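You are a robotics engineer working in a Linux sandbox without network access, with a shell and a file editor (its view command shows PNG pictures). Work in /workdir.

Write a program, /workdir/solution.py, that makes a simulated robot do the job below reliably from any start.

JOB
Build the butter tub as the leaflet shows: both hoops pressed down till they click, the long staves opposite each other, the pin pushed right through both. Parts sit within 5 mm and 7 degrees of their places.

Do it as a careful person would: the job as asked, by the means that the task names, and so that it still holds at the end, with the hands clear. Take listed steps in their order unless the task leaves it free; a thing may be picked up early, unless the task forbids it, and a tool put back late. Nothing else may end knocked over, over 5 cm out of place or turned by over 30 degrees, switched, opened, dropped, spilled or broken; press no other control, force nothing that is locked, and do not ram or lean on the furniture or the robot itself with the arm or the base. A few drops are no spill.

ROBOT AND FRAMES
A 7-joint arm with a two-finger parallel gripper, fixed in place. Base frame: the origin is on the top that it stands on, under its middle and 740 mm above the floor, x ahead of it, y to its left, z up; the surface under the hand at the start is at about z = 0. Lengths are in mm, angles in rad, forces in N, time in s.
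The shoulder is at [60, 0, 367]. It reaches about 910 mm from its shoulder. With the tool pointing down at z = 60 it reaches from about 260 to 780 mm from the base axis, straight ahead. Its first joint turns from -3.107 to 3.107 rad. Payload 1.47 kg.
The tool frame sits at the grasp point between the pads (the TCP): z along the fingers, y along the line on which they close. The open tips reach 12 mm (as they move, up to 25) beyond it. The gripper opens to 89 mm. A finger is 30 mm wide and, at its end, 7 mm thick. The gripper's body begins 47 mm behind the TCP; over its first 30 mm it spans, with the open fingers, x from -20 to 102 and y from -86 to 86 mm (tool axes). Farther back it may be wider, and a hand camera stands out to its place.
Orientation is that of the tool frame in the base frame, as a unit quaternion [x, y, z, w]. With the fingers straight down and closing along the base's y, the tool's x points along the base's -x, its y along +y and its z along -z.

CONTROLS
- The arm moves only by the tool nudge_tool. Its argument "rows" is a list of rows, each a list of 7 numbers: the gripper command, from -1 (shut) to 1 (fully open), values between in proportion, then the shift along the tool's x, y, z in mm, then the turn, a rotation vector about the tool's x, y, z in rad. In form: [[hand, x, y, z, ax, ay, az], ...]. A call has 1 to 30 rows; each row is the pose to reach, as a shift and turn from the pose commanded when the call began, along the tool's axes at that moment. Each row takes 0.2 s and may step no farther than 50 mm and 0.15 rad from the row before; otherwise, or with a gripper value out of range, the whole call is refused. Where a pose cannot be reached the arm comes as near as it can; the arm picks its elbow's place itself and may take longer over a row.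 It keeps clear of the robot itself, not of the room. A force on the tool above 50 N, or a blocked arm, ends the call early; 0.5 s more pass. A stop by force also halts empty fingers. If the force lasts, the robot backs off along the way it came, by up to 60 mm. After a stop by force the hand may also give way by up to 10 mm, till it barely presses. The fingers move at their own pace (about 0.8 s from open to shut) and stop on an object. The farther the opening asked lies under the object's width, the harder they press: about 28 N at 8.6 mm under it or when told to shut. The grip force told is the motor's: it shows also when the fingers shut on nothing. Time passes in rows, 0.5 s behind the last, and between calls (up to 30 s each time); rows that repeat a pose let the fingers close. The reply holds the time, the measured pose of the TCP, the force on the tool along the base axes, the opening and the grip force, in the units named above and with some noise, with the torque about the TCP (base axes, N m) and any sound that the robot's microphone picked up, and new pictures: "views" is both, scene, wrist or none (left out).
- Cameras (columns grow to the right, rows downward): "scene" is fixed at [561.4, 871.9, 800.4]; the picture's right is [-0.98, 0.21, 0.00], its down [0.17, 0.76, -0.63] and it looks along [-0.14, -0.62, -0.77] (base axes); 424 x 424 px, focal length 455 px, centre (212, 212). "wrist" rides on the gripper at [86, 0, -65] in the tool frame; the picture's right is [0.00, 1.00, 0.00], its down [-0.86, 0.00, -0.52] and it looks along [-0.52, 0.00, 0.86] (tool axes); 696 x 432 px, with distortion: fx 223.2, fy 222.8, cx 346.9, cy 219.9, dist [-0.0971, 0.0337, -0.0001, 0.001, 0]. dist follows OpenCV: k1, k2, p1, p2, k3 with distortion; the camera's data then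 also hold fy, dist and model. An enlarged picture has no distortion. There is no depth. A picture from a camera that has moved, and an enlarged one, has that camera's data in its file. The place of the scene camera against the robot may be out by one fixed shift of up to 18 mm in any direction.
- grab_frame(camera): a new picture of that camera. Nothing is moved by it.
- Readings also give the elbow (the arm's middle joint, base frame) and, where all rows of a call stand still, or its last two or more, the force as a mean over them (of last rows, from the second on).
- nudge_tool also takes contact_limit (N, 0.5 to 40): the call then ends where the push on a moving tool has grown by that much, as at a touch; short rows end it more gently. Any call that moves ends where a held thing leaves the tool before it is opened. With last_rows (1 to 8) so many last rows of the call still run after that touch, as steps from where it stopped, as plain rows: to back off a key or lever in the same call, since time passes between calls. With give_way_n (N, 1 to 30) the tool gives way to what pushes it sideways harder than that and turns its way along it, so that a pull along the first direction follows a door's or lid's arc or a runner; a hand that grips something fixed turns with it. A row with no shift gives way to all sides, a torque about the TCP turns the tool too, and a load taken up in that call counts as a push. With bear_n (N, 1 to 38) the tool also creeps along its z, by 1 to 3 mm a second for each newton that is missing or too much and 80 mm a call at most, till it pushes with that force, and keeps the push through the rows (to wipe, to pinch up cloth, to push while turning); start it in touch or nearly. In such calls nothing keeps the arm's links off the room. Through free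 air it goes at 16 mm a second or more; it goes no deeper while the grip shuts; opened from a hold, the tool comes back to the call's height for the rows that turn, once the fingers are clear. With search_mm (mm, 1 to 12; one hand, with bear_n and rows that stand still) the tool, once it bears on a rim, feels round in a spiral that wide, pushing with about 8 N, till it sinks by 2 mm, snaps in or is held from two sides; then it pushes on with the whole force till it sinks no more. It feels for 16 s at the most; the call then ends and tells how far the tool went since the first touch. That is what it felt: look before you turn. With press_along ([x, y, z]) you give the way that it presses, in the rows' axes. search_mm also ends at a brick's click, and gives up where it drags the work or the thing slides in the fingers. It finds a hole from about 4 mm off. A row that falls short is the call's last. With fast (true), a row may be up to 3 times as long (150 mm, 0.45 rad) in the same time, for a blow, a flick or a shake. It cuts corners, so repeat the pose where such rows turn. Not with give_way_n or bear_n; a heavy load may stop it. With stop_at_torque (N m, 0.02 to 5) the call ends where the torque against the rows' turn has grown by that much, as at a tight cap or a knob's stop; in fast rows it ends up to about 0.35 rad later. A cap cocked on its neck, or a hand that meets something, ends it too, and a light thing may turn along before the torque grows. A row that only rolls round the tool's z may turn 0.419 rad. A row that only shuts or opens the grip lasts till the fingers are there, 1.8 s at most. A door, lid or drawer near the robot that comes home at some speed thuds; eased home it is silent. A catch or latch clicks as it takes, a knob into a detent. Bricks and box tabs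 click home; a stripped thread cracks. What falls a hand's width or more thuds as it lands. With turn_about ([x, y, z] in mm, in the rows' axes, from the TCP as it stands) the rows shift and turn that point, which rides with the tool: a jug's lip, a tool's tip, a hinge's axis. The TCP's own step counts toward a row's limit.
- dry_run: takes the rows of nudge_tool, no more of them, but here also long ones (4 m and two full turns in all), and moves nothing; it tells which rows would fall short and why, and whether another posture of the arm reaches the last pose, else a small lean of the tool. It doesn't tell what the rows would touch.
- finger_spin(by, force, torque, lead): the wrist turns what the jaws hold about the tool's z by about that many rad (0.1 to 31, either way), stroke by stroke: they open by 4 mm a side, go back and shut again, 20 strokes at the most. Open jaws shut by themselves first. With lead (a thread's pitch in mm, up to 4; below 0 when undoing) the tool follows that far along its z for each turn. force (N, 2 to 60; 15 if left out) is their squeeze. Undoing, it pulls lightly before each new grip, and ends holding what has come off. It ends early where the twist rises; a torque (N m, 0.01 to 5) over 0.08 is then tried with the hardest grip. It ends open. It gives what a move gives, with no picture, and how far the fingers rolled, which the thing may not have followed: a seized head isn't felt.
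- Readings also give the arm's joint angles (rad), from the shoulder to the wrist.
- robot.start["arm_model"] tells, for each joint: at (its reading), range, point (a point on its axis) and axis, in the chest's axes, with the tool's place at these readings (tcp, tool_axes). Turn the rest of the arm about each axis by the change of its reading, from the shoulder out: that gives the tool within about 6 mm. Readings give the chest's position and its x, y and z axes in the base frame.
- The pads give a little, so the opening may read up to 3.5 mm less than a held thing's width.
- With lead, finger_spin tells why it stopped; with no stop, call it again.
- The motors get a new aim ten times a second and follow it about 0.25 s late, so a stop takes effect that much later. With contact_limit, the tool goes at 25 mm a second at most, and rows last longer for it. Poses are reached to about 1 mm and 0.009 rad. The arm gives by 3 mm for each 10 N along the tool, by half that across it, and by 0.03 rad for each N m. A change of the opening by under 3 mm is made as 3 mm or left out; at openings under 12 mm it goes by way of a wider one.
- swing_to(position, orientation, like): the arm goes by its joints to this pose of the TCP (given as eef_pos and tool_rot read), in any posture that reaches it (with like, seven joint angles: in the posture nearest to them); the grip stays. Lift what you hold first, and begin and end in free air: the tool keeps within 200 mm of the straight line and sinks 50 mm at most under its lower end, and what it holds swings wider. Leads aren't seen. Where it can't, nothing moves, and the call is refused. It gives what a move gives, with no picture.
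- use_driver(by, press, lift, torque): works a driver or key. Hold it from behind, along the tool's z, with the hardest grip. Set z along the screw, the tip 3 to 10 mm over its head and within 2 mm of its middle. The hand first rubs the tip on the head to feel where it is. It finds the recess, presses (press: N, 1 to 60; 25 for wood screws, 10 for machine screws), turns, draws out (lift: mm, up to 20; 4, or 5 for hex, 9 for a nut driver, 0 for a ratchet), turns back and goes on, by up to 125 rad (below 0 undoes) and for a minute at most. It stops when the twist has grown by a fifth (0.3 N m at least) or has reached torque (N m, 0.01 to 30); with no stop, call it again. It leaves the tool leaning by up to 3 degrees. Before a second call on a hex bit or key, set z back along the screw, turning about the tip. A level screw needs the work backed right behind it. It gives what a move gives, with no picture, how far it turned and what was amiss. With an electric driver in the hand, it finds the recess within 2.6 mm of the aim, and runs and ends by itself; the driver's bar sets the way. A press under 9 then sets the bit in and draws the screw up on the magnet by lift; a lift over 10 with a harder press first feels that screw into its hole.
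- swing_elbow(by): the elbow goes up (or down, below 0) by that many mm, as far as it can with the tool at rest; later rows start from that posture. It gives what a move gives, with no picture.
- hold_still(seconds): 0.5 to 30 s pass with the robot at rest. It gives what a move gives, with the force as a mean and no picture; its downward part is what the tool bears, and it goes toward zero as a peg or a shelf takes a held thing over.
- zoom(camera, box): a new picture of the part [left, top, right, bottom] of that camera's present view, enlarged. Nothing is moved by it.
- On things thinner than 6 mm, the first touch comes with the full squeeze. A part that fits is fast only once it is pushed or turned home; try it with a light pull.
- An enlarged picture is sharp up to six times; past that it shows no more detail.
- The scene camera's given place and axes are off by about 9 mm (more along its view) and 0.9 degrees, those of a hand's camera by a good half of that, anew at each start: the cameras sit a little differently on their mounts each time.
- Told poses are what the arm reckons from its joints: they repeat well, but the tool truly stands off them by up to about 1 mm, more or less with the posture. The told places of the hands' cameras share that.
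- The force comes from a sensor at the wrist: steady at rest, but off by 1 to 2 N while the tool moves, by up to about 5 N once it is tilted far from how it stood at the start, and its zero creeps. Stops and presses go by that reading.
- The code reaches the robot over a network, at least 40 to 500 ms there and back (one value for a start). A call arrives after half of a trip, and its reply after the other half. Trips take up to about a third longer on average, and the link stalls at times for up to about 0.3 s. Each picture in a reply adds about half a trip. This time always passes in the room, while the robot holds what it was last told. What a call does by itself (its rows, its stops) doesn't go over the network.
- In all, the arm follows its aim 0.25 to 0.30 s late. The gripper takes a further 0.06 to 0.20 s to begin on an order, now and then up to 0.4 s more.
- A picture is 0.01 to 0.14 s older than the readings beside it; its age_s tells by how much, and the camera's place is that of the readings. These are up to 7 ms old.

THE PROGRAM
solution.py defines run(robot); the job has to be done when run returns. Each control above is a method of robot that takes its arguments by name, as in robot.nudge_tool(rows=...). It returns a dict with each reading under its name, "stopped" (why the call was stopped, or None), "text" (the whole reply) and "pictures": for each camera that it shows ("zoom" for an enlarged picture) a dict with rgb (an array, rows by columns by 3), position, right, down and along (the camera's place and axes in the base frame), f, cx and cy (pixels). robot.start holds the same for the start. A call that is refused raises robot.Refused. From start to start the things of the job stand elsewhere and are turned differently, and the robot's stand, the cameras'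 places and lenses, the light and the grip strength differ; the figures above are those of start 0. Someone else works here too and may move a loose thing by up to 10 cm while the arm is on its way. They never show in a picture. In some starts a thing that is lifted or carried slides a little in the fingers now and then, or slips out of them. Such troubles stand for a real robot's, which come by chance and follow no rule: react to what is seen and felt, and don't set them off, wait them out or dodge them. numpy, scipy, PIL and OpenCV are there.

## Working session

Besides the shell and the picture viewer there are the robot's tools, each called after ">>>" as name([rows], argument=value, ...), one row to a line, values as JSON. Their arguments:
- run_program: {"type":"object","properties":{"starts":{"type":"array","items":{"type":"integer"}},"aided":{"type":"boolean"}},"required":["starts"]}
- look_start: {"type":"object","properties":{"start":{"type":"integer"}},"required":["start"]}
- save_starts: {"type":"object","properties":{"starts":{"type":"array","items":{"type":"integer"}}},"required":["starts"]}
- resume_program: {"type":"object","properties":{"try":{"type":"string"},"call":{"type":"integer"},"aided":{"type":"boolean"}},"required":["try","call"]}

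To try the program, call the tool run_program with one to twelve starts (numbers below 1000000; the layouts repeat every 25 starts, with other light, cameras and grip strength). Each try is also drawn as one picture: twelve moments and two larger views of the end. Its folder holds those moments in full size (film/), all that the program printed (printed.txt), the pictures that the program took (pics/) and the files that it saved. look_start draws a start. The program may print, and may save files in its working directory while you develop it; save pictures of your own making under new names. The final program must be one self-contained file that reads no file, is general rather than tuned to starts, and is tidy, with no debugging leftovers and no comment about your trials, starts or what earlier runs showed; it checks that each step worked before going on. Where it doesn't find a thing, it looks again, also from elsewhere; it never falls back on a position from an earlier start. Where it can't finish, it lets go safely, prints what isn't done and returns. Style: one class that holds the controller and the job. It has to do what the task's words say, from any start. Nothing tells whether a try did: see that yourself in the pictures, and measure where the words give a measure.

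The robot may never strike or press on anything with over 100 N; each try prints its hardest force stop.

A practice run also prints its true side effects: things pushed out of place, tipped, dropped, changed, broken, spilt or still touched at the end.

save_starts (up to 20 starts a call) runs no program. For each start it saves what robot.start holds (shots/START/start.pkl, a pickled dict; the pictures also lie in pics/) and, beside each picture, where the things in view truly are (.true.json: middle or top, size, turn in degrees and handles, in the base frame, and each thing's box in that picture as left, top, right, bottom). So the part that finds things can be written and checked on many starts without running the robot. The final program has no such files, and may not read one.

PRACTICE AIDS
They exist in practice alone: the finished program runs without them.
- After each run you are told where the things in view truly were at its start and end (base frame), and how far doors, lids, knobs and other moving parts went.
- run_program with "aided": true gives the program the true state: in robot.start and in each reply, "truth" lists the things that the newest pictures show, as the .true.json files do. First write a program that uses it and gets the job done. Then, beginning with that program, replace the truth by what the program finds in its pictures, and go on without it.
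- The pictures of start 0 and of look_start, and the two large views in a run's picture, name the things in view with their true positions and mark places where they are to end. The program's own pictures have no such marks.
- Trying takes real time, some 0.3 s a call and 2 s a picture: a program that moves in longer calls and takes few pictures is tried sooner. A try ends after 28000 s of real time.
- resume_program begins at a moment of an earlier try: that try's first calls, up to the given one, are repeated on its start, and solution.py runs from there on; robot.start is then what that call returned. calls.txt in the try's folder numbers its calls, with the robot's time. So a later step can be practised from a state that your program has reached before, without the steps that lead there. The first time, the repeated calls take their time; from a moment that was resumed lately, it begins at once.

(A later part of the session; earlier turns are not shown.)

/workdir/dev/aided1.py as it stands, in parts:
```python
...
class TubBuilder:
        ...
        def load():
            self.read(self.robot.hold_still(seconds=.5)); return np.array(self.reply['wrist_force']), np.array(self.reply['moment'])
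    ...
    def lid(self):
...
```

```bash
cd /workdir && ls runs | tail -8 && ls runs/039* | head -30 && ls shots/0 shots/0/pics && cat shots/0/pics/*wrist*.true.json | head -60 && cat dev/base.py
```

```text
033_start1
034_start1
035_start1
036_start1
037_start1
038_start1
039_start26
039_start35
runs/039_start26:
calls.txt
film
film.png
pics
printed.txt
solution.py

runs/039_start35:
calls.txt
film
film.png
pics
printed.txt
solution.py
shots/0:
pics
start.pkl

shots/0/pics:
000_scene.json
000_scene.png
000_scene.true.json
000_wrist.json
000_wrist.png
000_wrist.true.json
{"time_s": 0.0, "things": [{"name": "long stave", "centre": [648.0, 208.0, 77.0], "size": [51.0, 15.0, 138.0], "yaw": -136.0, "tilt": 0, "foot_top_z": [8.0, 146.0], "box": [275, 243, 313, 311]}, {"name": "short stave", "centre": [585.0, 272.0, 58.0], "size": [51.0, 15.0, 100.0], "yaw": -136.0, "tilt": 0, "foot_top_z": [8.0, 108.0], "box": [315, 216, 343, 265]}, {"name": "short stave", "centre": [535.0, 224.0, 58.0], "size": [51.0, 15.0, 100.0], "yaw": -136.0, "tilt": 0, "foot_top_z": [8.0, 108.0], "box": [280, 191, 315, 241]}, {"name": "short stave", "centre": [485.0, 175.0, 58.0], "size": [51.0, 15.0, 100.0], "yaw": -136.0, "tilt": 0, "foot_top_z": [8.0, 108.0], "box": [238, 164, 287, 212]}, {"name": "long stave", "centre": [498.0, 61.0, 77.0], "size": [51.0, 15.0, 138.0], "yaw": -136.0, "tilt": 0, "foot_top_z": [8.0, 146.0], "box": [143, 173, 225, 235]}, {"name": "short stave", "centre": [435.0, 126.0, 58.0], "size": [51.0, 15.0, 100.0], "yaw": -136.0, "tilt": 0, "foot_top_z": [8.0, 108.0], "box": [191, 133, 254, 179]}, {"name": "short stave", "centre": [598.0, 159.0, 58.0], "size": [51.0, 15.0, 100.0], "yaw": -136.0, "tilt": 0, "foot_top_z": [8.0, 108.0], "box": [247, 221, 287, 272]}, {"name": "short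 stave", "centre": [548.0, 110.0, 58.0], "size": [51.0, 15.0, 100.0], "yaw": -136.0, "tilt": 0, "foot_top_z": [8.0, 108.0], "box": [207, 198, 257, 247]}, {"name": "tub lid", "centre": [602.0, 479.0, 17.0], "size": [118.0, 132.0, 34.0], "yaw": 97.0, "tilt": 0, "foot_top_z": [0.0, 34.0], "box": [406, 201, 467, 258]}, {"name": "locking pin", "centre": [264.0, -239.0, 22.0], "size": [189.0, 18.0, 18.0], "yaw": -115.0, "tilt": 0, "foot_top_z": [13.0, 31.0], "box": [-1353, -591, -32, 33]}, {"name": "wide hoop", "centre": [180.0, -138.0, 14.0], "size": [145.0, 145.0, 28.0], "yaw": -134.0, "tilt": 0, "foot_top_z": [0.0, 28.0], "box": [-1309, -886, 0, -22]}, {"name": "narrow hoop", "centre": [12.0, -265.0, 10.0], "size": [138.0, 138.0, 19.0], "yaw": -172.0, "tilt": 0, "foot_top_z": [0.0, 19.0]}, {"name": "stave stand", "centre": [541.0, 167.0, 11.0], "size": [280.0, 130.0, 22.0], "yaw": -136.0, "tilt": 0, "foot_top_z": [0.0, 22.0], "box": [188, 120, 352, 265]}, {"name": "tub bottom", "centre": [318.0, 7.0, 15.0], "size": [152.0, 152.0, 30.0], "yaw": -135.0, "tilt": 0, "foot_top_z": [0.0, 30.0], "box": [53, -30, 202, 123]}]}import numpy as np, pickle
from scipy.spatial.transform import Rotation as Ro
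np.set_printoptions(precision=3,suppress=True,linewidth=170)
def down(yaw):
    c,s=np.cos(yaw),np.sin(yaw)
    return np.array([[c,s,0],[s,-c,0],[0,0,-1.]])
class B:
    def __init__(s,robot):
        s.r=robot; s.last=robot.start; s.p,s.R=s.pose(); s.g=1.; s.shots=[]
    def pose(s):
        return np.array(s.last['eef_pos'],float),Ro.from_quat(s.last['tool_rot']).as_matrix()
    def rows(s,p,R,step=45,n=None):
        d=s.R.T@(np.array(p)-s.p); w=Ro.from_matrix(s.R.T@R).as_rotvec()
        n=n or int(max(1,np.ceil(np.linalg.norm(d)/step),np.ceil(np.linalg.norm(w)/.14)))
        return [[s.g,*map(float,d*k/n),*map(float,w*k/n)] for k in range(1,n+1)]
    def go(s,p,R=None,step=45,hold=1,**kw):
        R=s.R if R is None else R
        rows=s.rows(p,R,step); rows+= [rows[-1]]*min(hold,30-len(rows))
        s.last=s.r.nudge_tool(rows=rows,**kw)
        s.p,s.R=np.array(p,float),R
        a,b=s.pose()
        print('go',s.p,'err',a-s.p,Ro.from_matrix(b@R.T).as_rotvec(),'F',s.last['wrist_force'],'q',s.last['joint angles'],s.last['stopped'],s.last['clock'])
        if s.last['stopped']: print(s.last['text']); s.p,s.R=a,b
        return s.last
    def swing(s,p,R,like=None):
        kw={} if like is None else dict(like=list(map(float,like)))
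        s.last=s.r.swing_to(position=list(map(float,p)),orientation=list(map(float,Ro.from_matrix(R).as_quat())),**kw)
        s.p,s.R=np.array(p,float),R
        a,b=s.pose()
        print('swing',s.p,'err',a-s.p,Ro.from_matrix(b@R.T).as_rotvec(),'q',s.last['joint angles'],s.last['stopped'],s.last['clock'])
    def grip(s,g):
        s.g=g; s.last=s.r.nudge_tool(rows=[[g,0,0,0,0,0,0]]*2); print('grip',g,s.last['opening'],s.last['grip_force'],s.last['wrist_force'])
    def grab(s,cam='wrist'):
        r=s.r.grab_frame(camera=cam); s.pic=r['pictures'][cam]; return r
    def zoom(s,box,cam='wrist'):
        r=s.r.zoom(camera=cam,box=[float(b) for b in box]); return r
def proj(c,P):
    C=np.c_[c['right'],c['down'],c['along']]; q=(np.asarray(P,float)-c['position'])@C
    x,y=q[...,0]/q[...,2],q[...,1]/q[...,2]
    if 'dist' in c:
        k1,k2,p1,p2,k3=c['dist']; r2=x*x+y*y; f=1+k1*r2+k2*r2*r2
        x,y=x*f+2*p1*x*y+p2*(r2+2*x*x),y*f+p1*(r2+2*y*y)+2*p2*x*y
    return np.stack([c['f']*x+c['cx'],c.get('fy',c['f'])*y+c['cy']],-1)
def wrap(a): return (a+np.pi)%(2*np.pi)-np.pi
def like(p,R):
    phi=np.arctan2(p[1],p[0]-60); psi=np.arctan2(R[1,0],R[0,0])
    return [phi,0,0,2.0,0,1.1,float(np.clip(wrap(phi-psi),-3,3))]
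CAMP=np.array([86,0,-65.5]); CAMA=np.array([-.517,0,.856])
def aim(P,az,lean,dist):
    """tool pose whose camera looks at P from azimuth az, lean from vertical"""
    R=down(az)@Ro.from_rotvec([0,-(lean-np.arcsin(.517)),0]).as_matrix()
    return np.asarray(P,float)-R@(CAMP+CAMA*dist),R
def shot(b,P,half,tag):
    u=proj(cam_of(b),P); f=223.2*half/np.linalg.norm(np.asarray(P)-cam_of(b)['position'])
    r=b.zoom([u[0]-f*1.61,u[1]-f,u[0]+f*1.61,u[1]+f]); b.shots.append(dict(tag=tag,pic=r['pictures']['zoom'],p=b.last['eef_pos'],q=b.last['tool_rot'],j=b.last['joint angles'],o=b.last['opening']))
def cam_of(b):
    p,R=b.pose()
    return dict(position=p+R@CAMP,right=R[:,1],down=R@[-.856,0,-.517],along=R@CAMA,f=223.2,cx=346.9,cy=219.9,dist=[-0.0971, 0.0337, -0.0001, 0.001, 0])
def Rz(a): return Ro.from_rotvec([0,0,a]).as_matrix()
def heading(R):
    v=R[:2,0]+np.array([-R[1,1],R[0,1]]); return np.arctan2(v[1],v[0])
def travel(s,p,R,**kw):
    p=np.array(p,float); ax=np.array([60,0,0.])
    a,b=s.p-ax,p-ax; f0=np.arctan2(a[1],a[0]); df=np.arctan2(b[1],b[0])-f0
    r0,r1=np.hypot(*a[:2]),np.hypot(*b[:2]); q7=s.last['joint angles'][6]
    dy=q7+df-wrap(q7+df-(heading(R)-heading(s.R)))
    res=Ro.from_matrix(s.R.T@Rz(-dy)@R).as_rotvec()
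    n=int(max(1,np.ceil(np.linalg.norm([r1-r0,df*max(r0,r1),b[2]-a[2]])/45),np.ceil((abs(dy)+np.linalg.norm(res))/.14)))
    R0=s.R; poses=[]
    for t in np.arange(1,n+1)/n:
        r=r0+t*(r1-r0); f=f0+t*df
        poses.append((ax+[r*np.cos(f),r*np.sin(f),a[2]+t*(b[2]-a[2])],Rz(t*dy)@R0@Ro.from_rotvec(res*t).as_matrix()))
    for i in range(0,n,21):
        ch=poses[i:i+21]
        s.last=s.r.nudge_tool(rows=[[s.g,*map(float,s.R.T@(P-s.p)),*map(float,Ro.from_matrix(s.R.T@Q).as_rotvec())] for P,Q in ch],**kw)
        s.p,s.R=ch[-1]
    a,b=s.pose()
    print('tr',s.p,'err',a-s.p,Ro.from_matrix(b@R.T).as_rotvec(),'q',s.last['joint angles'],s.last['elbow'],s.last['stopped'],s.last['clock'])
    if s.last['stopped'] or np.linalg.norm(a-s.p)>3: print(s.last['text']); s.p,s.R=a,b
B.travel=travel
SKIP=('clock','eef_pos','tool_rot','joint angles','elbow','chest position','chest axes',"joints allow a turn about the tool's z of",'wrist_force','grip_force')
def say(b): print('     ',b.last['eef_pos'],'|'.join(l for l in b.last['text'].split('\n') if l.split(':')[0] not in SKIP))
def tr(b,n):
    r=b.grab('scene'); print("     ",[(t["name"],t["centre"],t['tilt'],t['yaw'],t['foot_top_z']) for t in r['truth'] if n in t['name']])
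import builtins
def quiet(f):
    def g(*a,**k):
        p=builtins.print; builtins.print=lambda *a,**k:None
        try: return f(*a,**k)
        finally: builtins.print=p
    return g
B.qgo=quiet(B.go); B.qtravel=quiet(B.travel); B.qgrip=quiet(B.grip)
KNOWN=SKIP+('stops so far','mean force','moment','opening')
_P=print
class Log:
    def __init__(s,r): s.r=r; s.start=r.start; s.Refused=r.Refused
    def __getattr__(s,n):
        f=getattr(s.r,n)
        def g(**k):
            o=f(**k); x=[l for l in o['text'].split('\n') if l.split(':')[0] not in KNOWN and l.strip()]
            if x and n not in('grab_frame','zoom') or any('sound' in l or 'click' in l for l in x): _P("  !!",n,x)
            return o
        return g
def u(a): return np.array([np.cos(a),np.sin(a),0])
Z=np.array([0,0,1.])
def chord(b,c,A,off,ztip,Ps,H=0,tilt=.04,up=40):
    e=u(A); R=down(A+np.pi if abs(wrap(np.arctan2(c[1],c[0]-60)-A-np.pi))<2.4 else A)
    R=Ro.from_rotvec(-np.cross(Z,e)*tilt).as_matrix()@R
    p=c+e*off+Z*(ztip+12)
    b.qtravel(p+Z*up,R); b.qgo(p+Z*4); a=b.pose()[0]; d=p+Z*4-a; d[2]=0; p=p+d; b.qgo(p+Z*2,hold=2)
    F0=np.array(b.last['mean force']); M0=np.array(b.last['moment']); o=[]; F=np.zeros(3); s=False
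    for P in Ps:
        T=Z*P+e*H*P/Ps[-1]; dz=(T-F)[2]/2.6; p=p-(T-F)*[.33,.33,0]-Z*dz-u(np.arctan2(c[1],c[0]-60))*dz*.3
        b.qgo(p,hold=3,step=3); F=np.array(b.last['mean force'])-F0; M=np.array(b.last['moment'])-M0; a=b.pose()[0]
        o.append('z%.1f P%.0f H%.0f T%.0f x%.0f|'%(a[2],F[2],F@e,F@np.cross(Z,e),(a-c)@e-M@np.cross(Z,e)*1000/max(F[2],1)))
        if 'snap' in b.last['text'] or b.last['stopped']: s=True; break
    print(round(np.degrees(A)),*o); tr(b,'hoop')
    b.qgo(b.pose()[0]+Z*3); b.qgo(b.pose()[0]+Z*up); return s
def lean(b,c,A,pitch,ro,ztop,Ps,ratio=None,half=44.5,tip=12):
    e=u(A); R=Ro.from_rotvec(np.cross(Z,e)*pitch).as_matrix()@down(A+np.pi); n=R[:,2]
    con=c+e*np.sqrt(ro**2-half**2)+Z*ztop; p=con-n*tip
    b.qtravel(p+Z*70,b.R); b.qtravel(p-n*40+Z*20,R); b.qgo(p-n*12,hold=2)
    print('err',b.pose()[0]-b.p,b.last['joint angles'])
    F0=np.array(b.last['mean force']); M0=np.array(b.last['moment']); o=[]; s=False
    b.qgo(p+n*8,step=2,contact_limit=3); p=b.p; F=np.zeros(3)
    d=-n if ratio is None else (Z+e*ratio)/np.hypot(1,ratio)
    for P in Ps:
        T=d*P; dz=(T-F)[2]/2.6; p=p-(T-F)*[.25,.25,0]-Z*dz-u(np.arctan2(c[1],c[0]-60))*dz*.3
        b.qgo(p,hold=3,step=3); F=np.array(b.last['mean force'])-F0; a=b.pose()[0]
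        o.append('x%.1f z%.1f P%.0f H%.0f T%.0f|'%((a-c)@e,a[2],F[2],F@e,F@np.cross(Z,e)))
        if 'snap' in b.last['text'] or b.last['stopped']: s=True; break
    print(round(np.degrees(A)),round(np.degrees(pitch)),*o); tr(b,'hoop'); tr(b,'bottom'); b.grab()
    b.qgo(b.pose()[0]-n*3); b.qgo(b.pose()[0]-n*30); tr(b,'hoop'); return s
def straddle(b,c,A,Ps,rin=65.6,side=1):
    """A: azimuth of pin head"""
    e=u(A); n=np.cross(Z,e)*side; th=np.radians(21)
    PA=c+(rin+3.5)*(-np.cos(th)*e-np.sin(th)*n); d=np.cos(np.radians(15))*e+np.sin(np.radians(15))*n
    az=np.arctan2(d[1],d[0]); phi=np.arctan2(c[1],c[0]-60)
    yaw=min((az+np.pi/2,az-np.pi/2),key=lambda y:abs(wrap(y-heading(b.R))))
    ax=np.cross(d,Z); roll=np.radians(7.3); rad=u(phi)
    def pose(P,roll):
        R=Ro.from_rotvec(ax*roll).as_matrix()@down(yaw); dd=Ro.from_rotvec(ax*roll).apply(d)
        return P+dd*47.9-R[:,2]*12,R
    p,R=pose(PA+Z*114.4,roll)
    b.qtravel(p+Z*50,R); b.qgrip(1); b.qgo(p+Z*5); dd=p+Z*5-b.pose()[0]; dd[2]=0; p=p+dd; b.qgo(p+Z*2,hold=2)
    F0=np.array(b.last['mean force']); M0=np.array(b.last['moment']); o=[]; F=np.zeros(3); s=False; m=0
    for P in Ps:
        dz=(P-F[2])/2.6; p=p+F*[.33,.33,0]-Z*dz-rad*dz*.3
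        R=Ro.from_rotvec(ax*(m-.006*F[2])*.03).as_matrix()@R
        b.qgo(p,R,hold=3,step=3); F=np.array(b.last['mean force'])-F0; M=np.array(b.last['moment'])-M0; a=b.pose()[0]; m=M@ax
        o.append('z%.1f P%.0f H%.0f T%.0f m%.2f|'%(a[2],F[2],F@d,F@ax,m))
        if 'snap' in b.last['text'] or b.last['stopped']: s=True; break
    print(*o); tr(b,'hoop'); tr(b,'locking'); b.grab()
    b.qgo(b.pose()[0]+Z*3); b.qgo(b.pose()[0]+Z*50); tr(b,'hoop'); tr(b,'locking'); return s
```

View /workdir/start0/pics/000_scene.png

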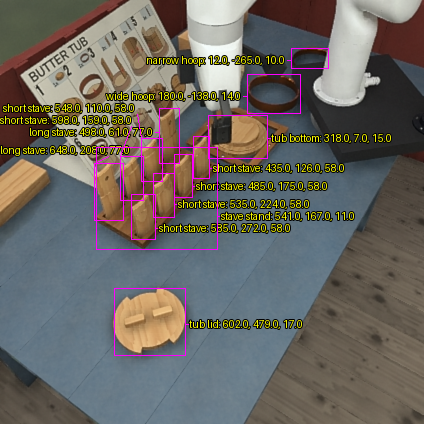

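View /workdir/start0/pics/000_wrist.png

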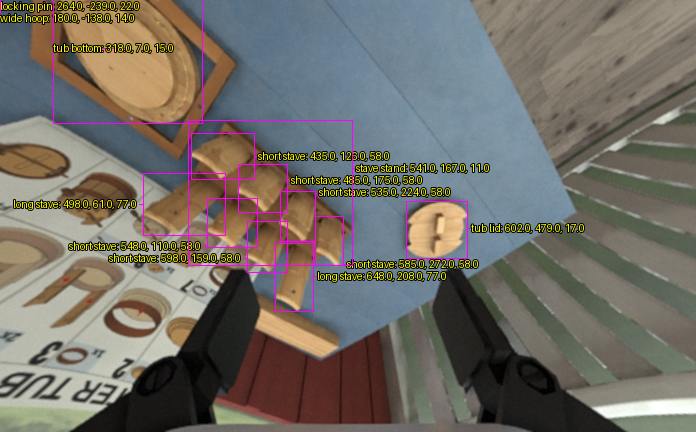

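```bash
cd /workdir && python - <<'E'
import pickle,numpy as np
d=pickle.load(open('dev/lid.pkl','rb'))
for s in d[:3]:
    p=s['pic']; print({k:(v.shape if k=='rgb' else v) for k,v in p.items()}, s['p'], s['q'])
s=pickle.load(open('shots/0/start.pkl','rb')); print({k:(v.shape if k=='rgb' else v) for k,v in s['pictures']['wrist'].items()}); print(s.keys())
E
cat runs/039_start26/printed.txt | cut -c1-200 | tail -42; du -sh runs; df -h . | tail -1
```

```text
{'position': array([167. , 713.7, 268.3]), 'right': array([ 1.    ,  0.0032, -0.0011]), 'down': array([ 0.0032, -0.9991,  0.0433]), 'along': array([-9.000e-04, -4.330e-02, -9.991e-01]), 'f': 741.5, 'cx': 344.7, 'cy': 215.6, 'age_s': 0.043, 'rgb': (434, 696, 3)} [166.7, 668.3, 169.7] [0.684, 0.686, 0.175, -0.175]
{'position': array([169.3, 612.5, 227.2]), 'right': array([ 1.    ,  0.0041, -0.0049]), 'down': array([ 0.0019, -0.9225, -0.3859]), 'along': array([-0.0061,  0.3859, -0.9225]), 'f': 669.1, 'cx': 346.2, 'cy': 218.8, 'age_s': 0.04, 'rgb': (434, 696, 3)} [168.1, 613.7, 119.0] [0.63, 0.631, 0.318, -0.322]
{'position': array([169.2, 589.6, 180.3]), 'right': array([ 1.   ,  0.006, -0.006]), 'down': array([ 0.0015, -0.8273, -0.5616]), 'along': array([-0.0084,  0.5616, -0.8273]), 'f': 578.0, 'cx': 349.2, 'cy': 215.4, 'age_s': 0.015, 'rgb': (434, 696, 3)} [168.7, 612.2, 75.6] [0.595, 0.595, 0.38, -0.384]
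{'position': array([354.4, 300.1, 381. ]), 'right': array([-0.0026,  1.    , -0.0021]), 'down': array([0.856 , 0.0033, 0.5171]), 'along': array([ 5.171e-01, -5.000e-04, -8.560e-01]), 'f': 223.2, 'cx': 346.9, 'cy': 219.9, 'fy': 222.8, 'dist': array([-0.0971,  0.0337, -0.0001,  0.001 ,  0.    ]), 'model': 'radial', 'age_s': 0.048, 'rgb': (432, 696, 3)}
dict_keys(['stopped', 'text', 'clock', 'eef_pos', 'tool_rot', 'wrist_force', 'moment', 'opening', 'grip_force', 'joint angles', 'elbow', 'chest position', 'chest axes', 'pictures', 'arm_model'])
    carried long stave in tool [ 0.9  0.3 57.7] yaw 0 tilt 0 open 10.1 [271.0, 159.0, 231.0]
   settle [0.3]
   settle [0.6 1.2 0.2]
stave 0 True 15.801977023313285 [-0.1, 0.2, 1.5]
    -> ([271.0, 171.0, 85.0], 0.0, 0) [270.  171.2   0. ]
choose (-105, 45, -1) flipped False 10 [ 0.2 -0.6  0.6  2.9  0.4  0.8  0.3]
   settle [0.7 1.1 1.  0.4]
    lifted long stave in tool [-0.2 -0.7 56.5] yaw -180 tilt 0 open 10.1 [396.0, 580.0, 229.0]
    carried long stave in tool [-0.1 -1.1 57.9] yaw 180 tilt 1 open 10.1 [270.0, 302.0, 233.0]
   settle [1.9 0.8 0.4]
   settle [0.6 0.7 0.6 0.6]
stave 180 True 16.100909753643464 [0.0, 0.1, 0.5]
    -> ([270.0, 290.0, 85.0], -179.0, 0) [270.  288.9   0. ]
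choose (-105, -45, -1) flipped False -12 [ 0.2 -0.2  0.8  2.6  0.2  0.7  0.8]
   settle [1.1 0.7 0.8 0.6]
    lifted short stave in tool [-0.1 -0.5 54.5] yaw -179 tilt 0 open 10.1 [307.0, 573.0, 210.0]
    carried short stave in tool [-1.1 -1.4 54.2] yaw -179 tilt 0 open 10.1 [342.0, 231.0, 213.0]
   settle [1.6 1.2 1.2 0.3]
   settle [1.3 1.1 0.4]
stave 90 True 15.900949499012654 [0.3, -0.2, 1.3]
    -> ([330.0, 231.0, 66.0], 91.0, 0) [328.9 230.    0. ]
choose (-35, 45, 1) flipped False -12 [ 0.1 -0.2  0.6  2.6  0.2  0.7  2.1]
   settle [0.8 0.6 0.6 1.4]
    lifted short stave in tool [ 0.9  1.  56.5] yaw 1 tilt 0 open 10.1 [403.0, 510.0, 210.0]
    carried short stave in tool [ 2.5  1.3 55.1] yaw 1 tilt 0 open 10.1 [322.0, 180.0, 212.0]
   settle [1.4 1.1 1.2 0.5]
   settle [0.8 1.  0.6 0.8]
stave 45 True 16.208781030695746 [-0.1, -0.3, 0.7]
    -> ([312.0, 189.0, 66.0], 46.0, 0) [311.6 188.4   0. ]
choose (-35, -45, -1) flipped False -11 [ 0.1 -0.4  0.6  2.8  0.3  0.7 -0.4]
   settle [0.6 0.6 0.6 0.6]
    lifted short stave in tool [ 0.4 -1.5 54.3] yaw -180 tilt 0 open 9.7 [312.0, 504.0, 210.0]
    carried short stave in tool [-0.4 -1.1 55. ] yaw -179 tilt 0 open 9.7 [320.0, 282.0, 212.0]
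   settle [1.  0.5 0.1]
   settle [0.9 1.7 1.  0.5]
stave 135 True 19.700360933958805 [-0.3, 0.0, 1.0]
    -> ([311.0, 272.0, 66.0], 135.0, 0) [311.6 271.6   0. ]
choose (35, 45, -1) flipped False -11 [ 0.2 -0.1  0.6  2.6  0.1  0.7  1.5]
   settle [0.9 1.3 0.2]
    lifted short stave in tool [ 6.8 -0.9 66.3] yaw -179 tilt 10 open 10.1 [405.0, 447.0, 199.0]
    carried short stave in tool [ 6.6  0.3 65.4] yaw -178 tilt 10 open 10.1 [200.0, 235.0, 200.0]
FAILED hit going down
289M	runs
/dev/vda        252G  1.8G   80G   3% /
```

```bash
cd /workdir && python - <<'E'
import pickle,numpy as np,json,cv2
from scipy.spatial.transform import Rotation as Ro
np.set_printoptions(precision=3,suppress=True,linewidth=170)
d=pickle.load(open('dev/set10.pkl','rb'))
for s in d[:4]:
    p=s['pic']; R=Ro.from_quat(s['q']).as_matrix(); print(s['tag'],R.T@p['along'],R.T@p['right'],p['f'],p['cx'],p['cy'],p['rgb'].shape)
ims=[]
for k in range(0,25,2):
    s=pickle.load(open(f'shots/{k}/start.pkl','rb')); im=s['pictures']['wrist']['rgb'].astype('f4')
    w=(im[...,0]-im[...,2])/(im[...,0]+im[...,2]+10)
    t=w[w<-.05]; print(k,np.percentile(t,[10,50,90]),np.percentile(w[w>.15],[10,50,90]), s['pictures']['wrist']['f'])
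    ims.append(cv2.resize(np.hstack([im[...,::-1].astype('u1'),cv2.applyColorMap(np.clip(128+w*300,0,255).astype('u1'),cv2.COLORMAP_JET)]),None,fx=.42,fy=.42,interpolation=cv2.INTER_AREA))
cv2.imwrite('dev/o.png',np.vstack([np.hstack(ims[i:i+2]) for i in range(0,12,2)]))
E
```

```text
bottom [-0.516  0.     0.857] [0. 1. 0.] 567.5 349.1 219.5 (434, 696, 3)
bottom [-0.518  0.002  0.855] [ 0.     1.    -0.002] 567.2 346.1 216.8 (434, 696, 3)
bottom [-0.515  0.001  0.857] [-0.     1.    -0.001] 632.6 344.1 228.6 (434, 696, 3)
bottom [-0.516 -0.003  0.857] [-0.001  1.     0.003] 495.4 350.5 216.8 (434, 696, 3)
0 [-0.162 -0.14  -0.124] [0.197 0.322 0.389] 223.2
2 [-0.091 -0.067 -0.054] [0.173 0.331 0.47 ] 223.2
4 [-0.114 -0.096 -0.077] [0.182 0.316 0.435] 223.2
6 [-0.152 -0.125 -0.096] [0.183 0.326 0.418] 223.2
8 [-0.191 -0.162 -0.122] [0.228 0.296 0.382] 223.2
10 [-0.102 -0.08  -0.058] [0.209 0.41  0.516] 223.2
12 [-0.115 -0.096 -0.08 ] [0.2   0.345 0.442] 223.2
14 [-0.149 -0.129 -0.11 ] [0.19  0.311 0.417] 223.2
16 [-0.156 -0.125 -0.064] [0.176 0.323 0.383] 223.2
18 [-0.124 -0.107 -0.087] [0.188 0.324 0.435] 223.2
20 [-0.064 -0.055 -0.051] [0.159 0.289 0.479] 223.2
22 [-0.123 -0.097 -0.074] [0.163 0.324 0.464] 223.2
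24 [-0.148 -0.123 -0.097] [0.175 0.378 0.453] 223.2
```

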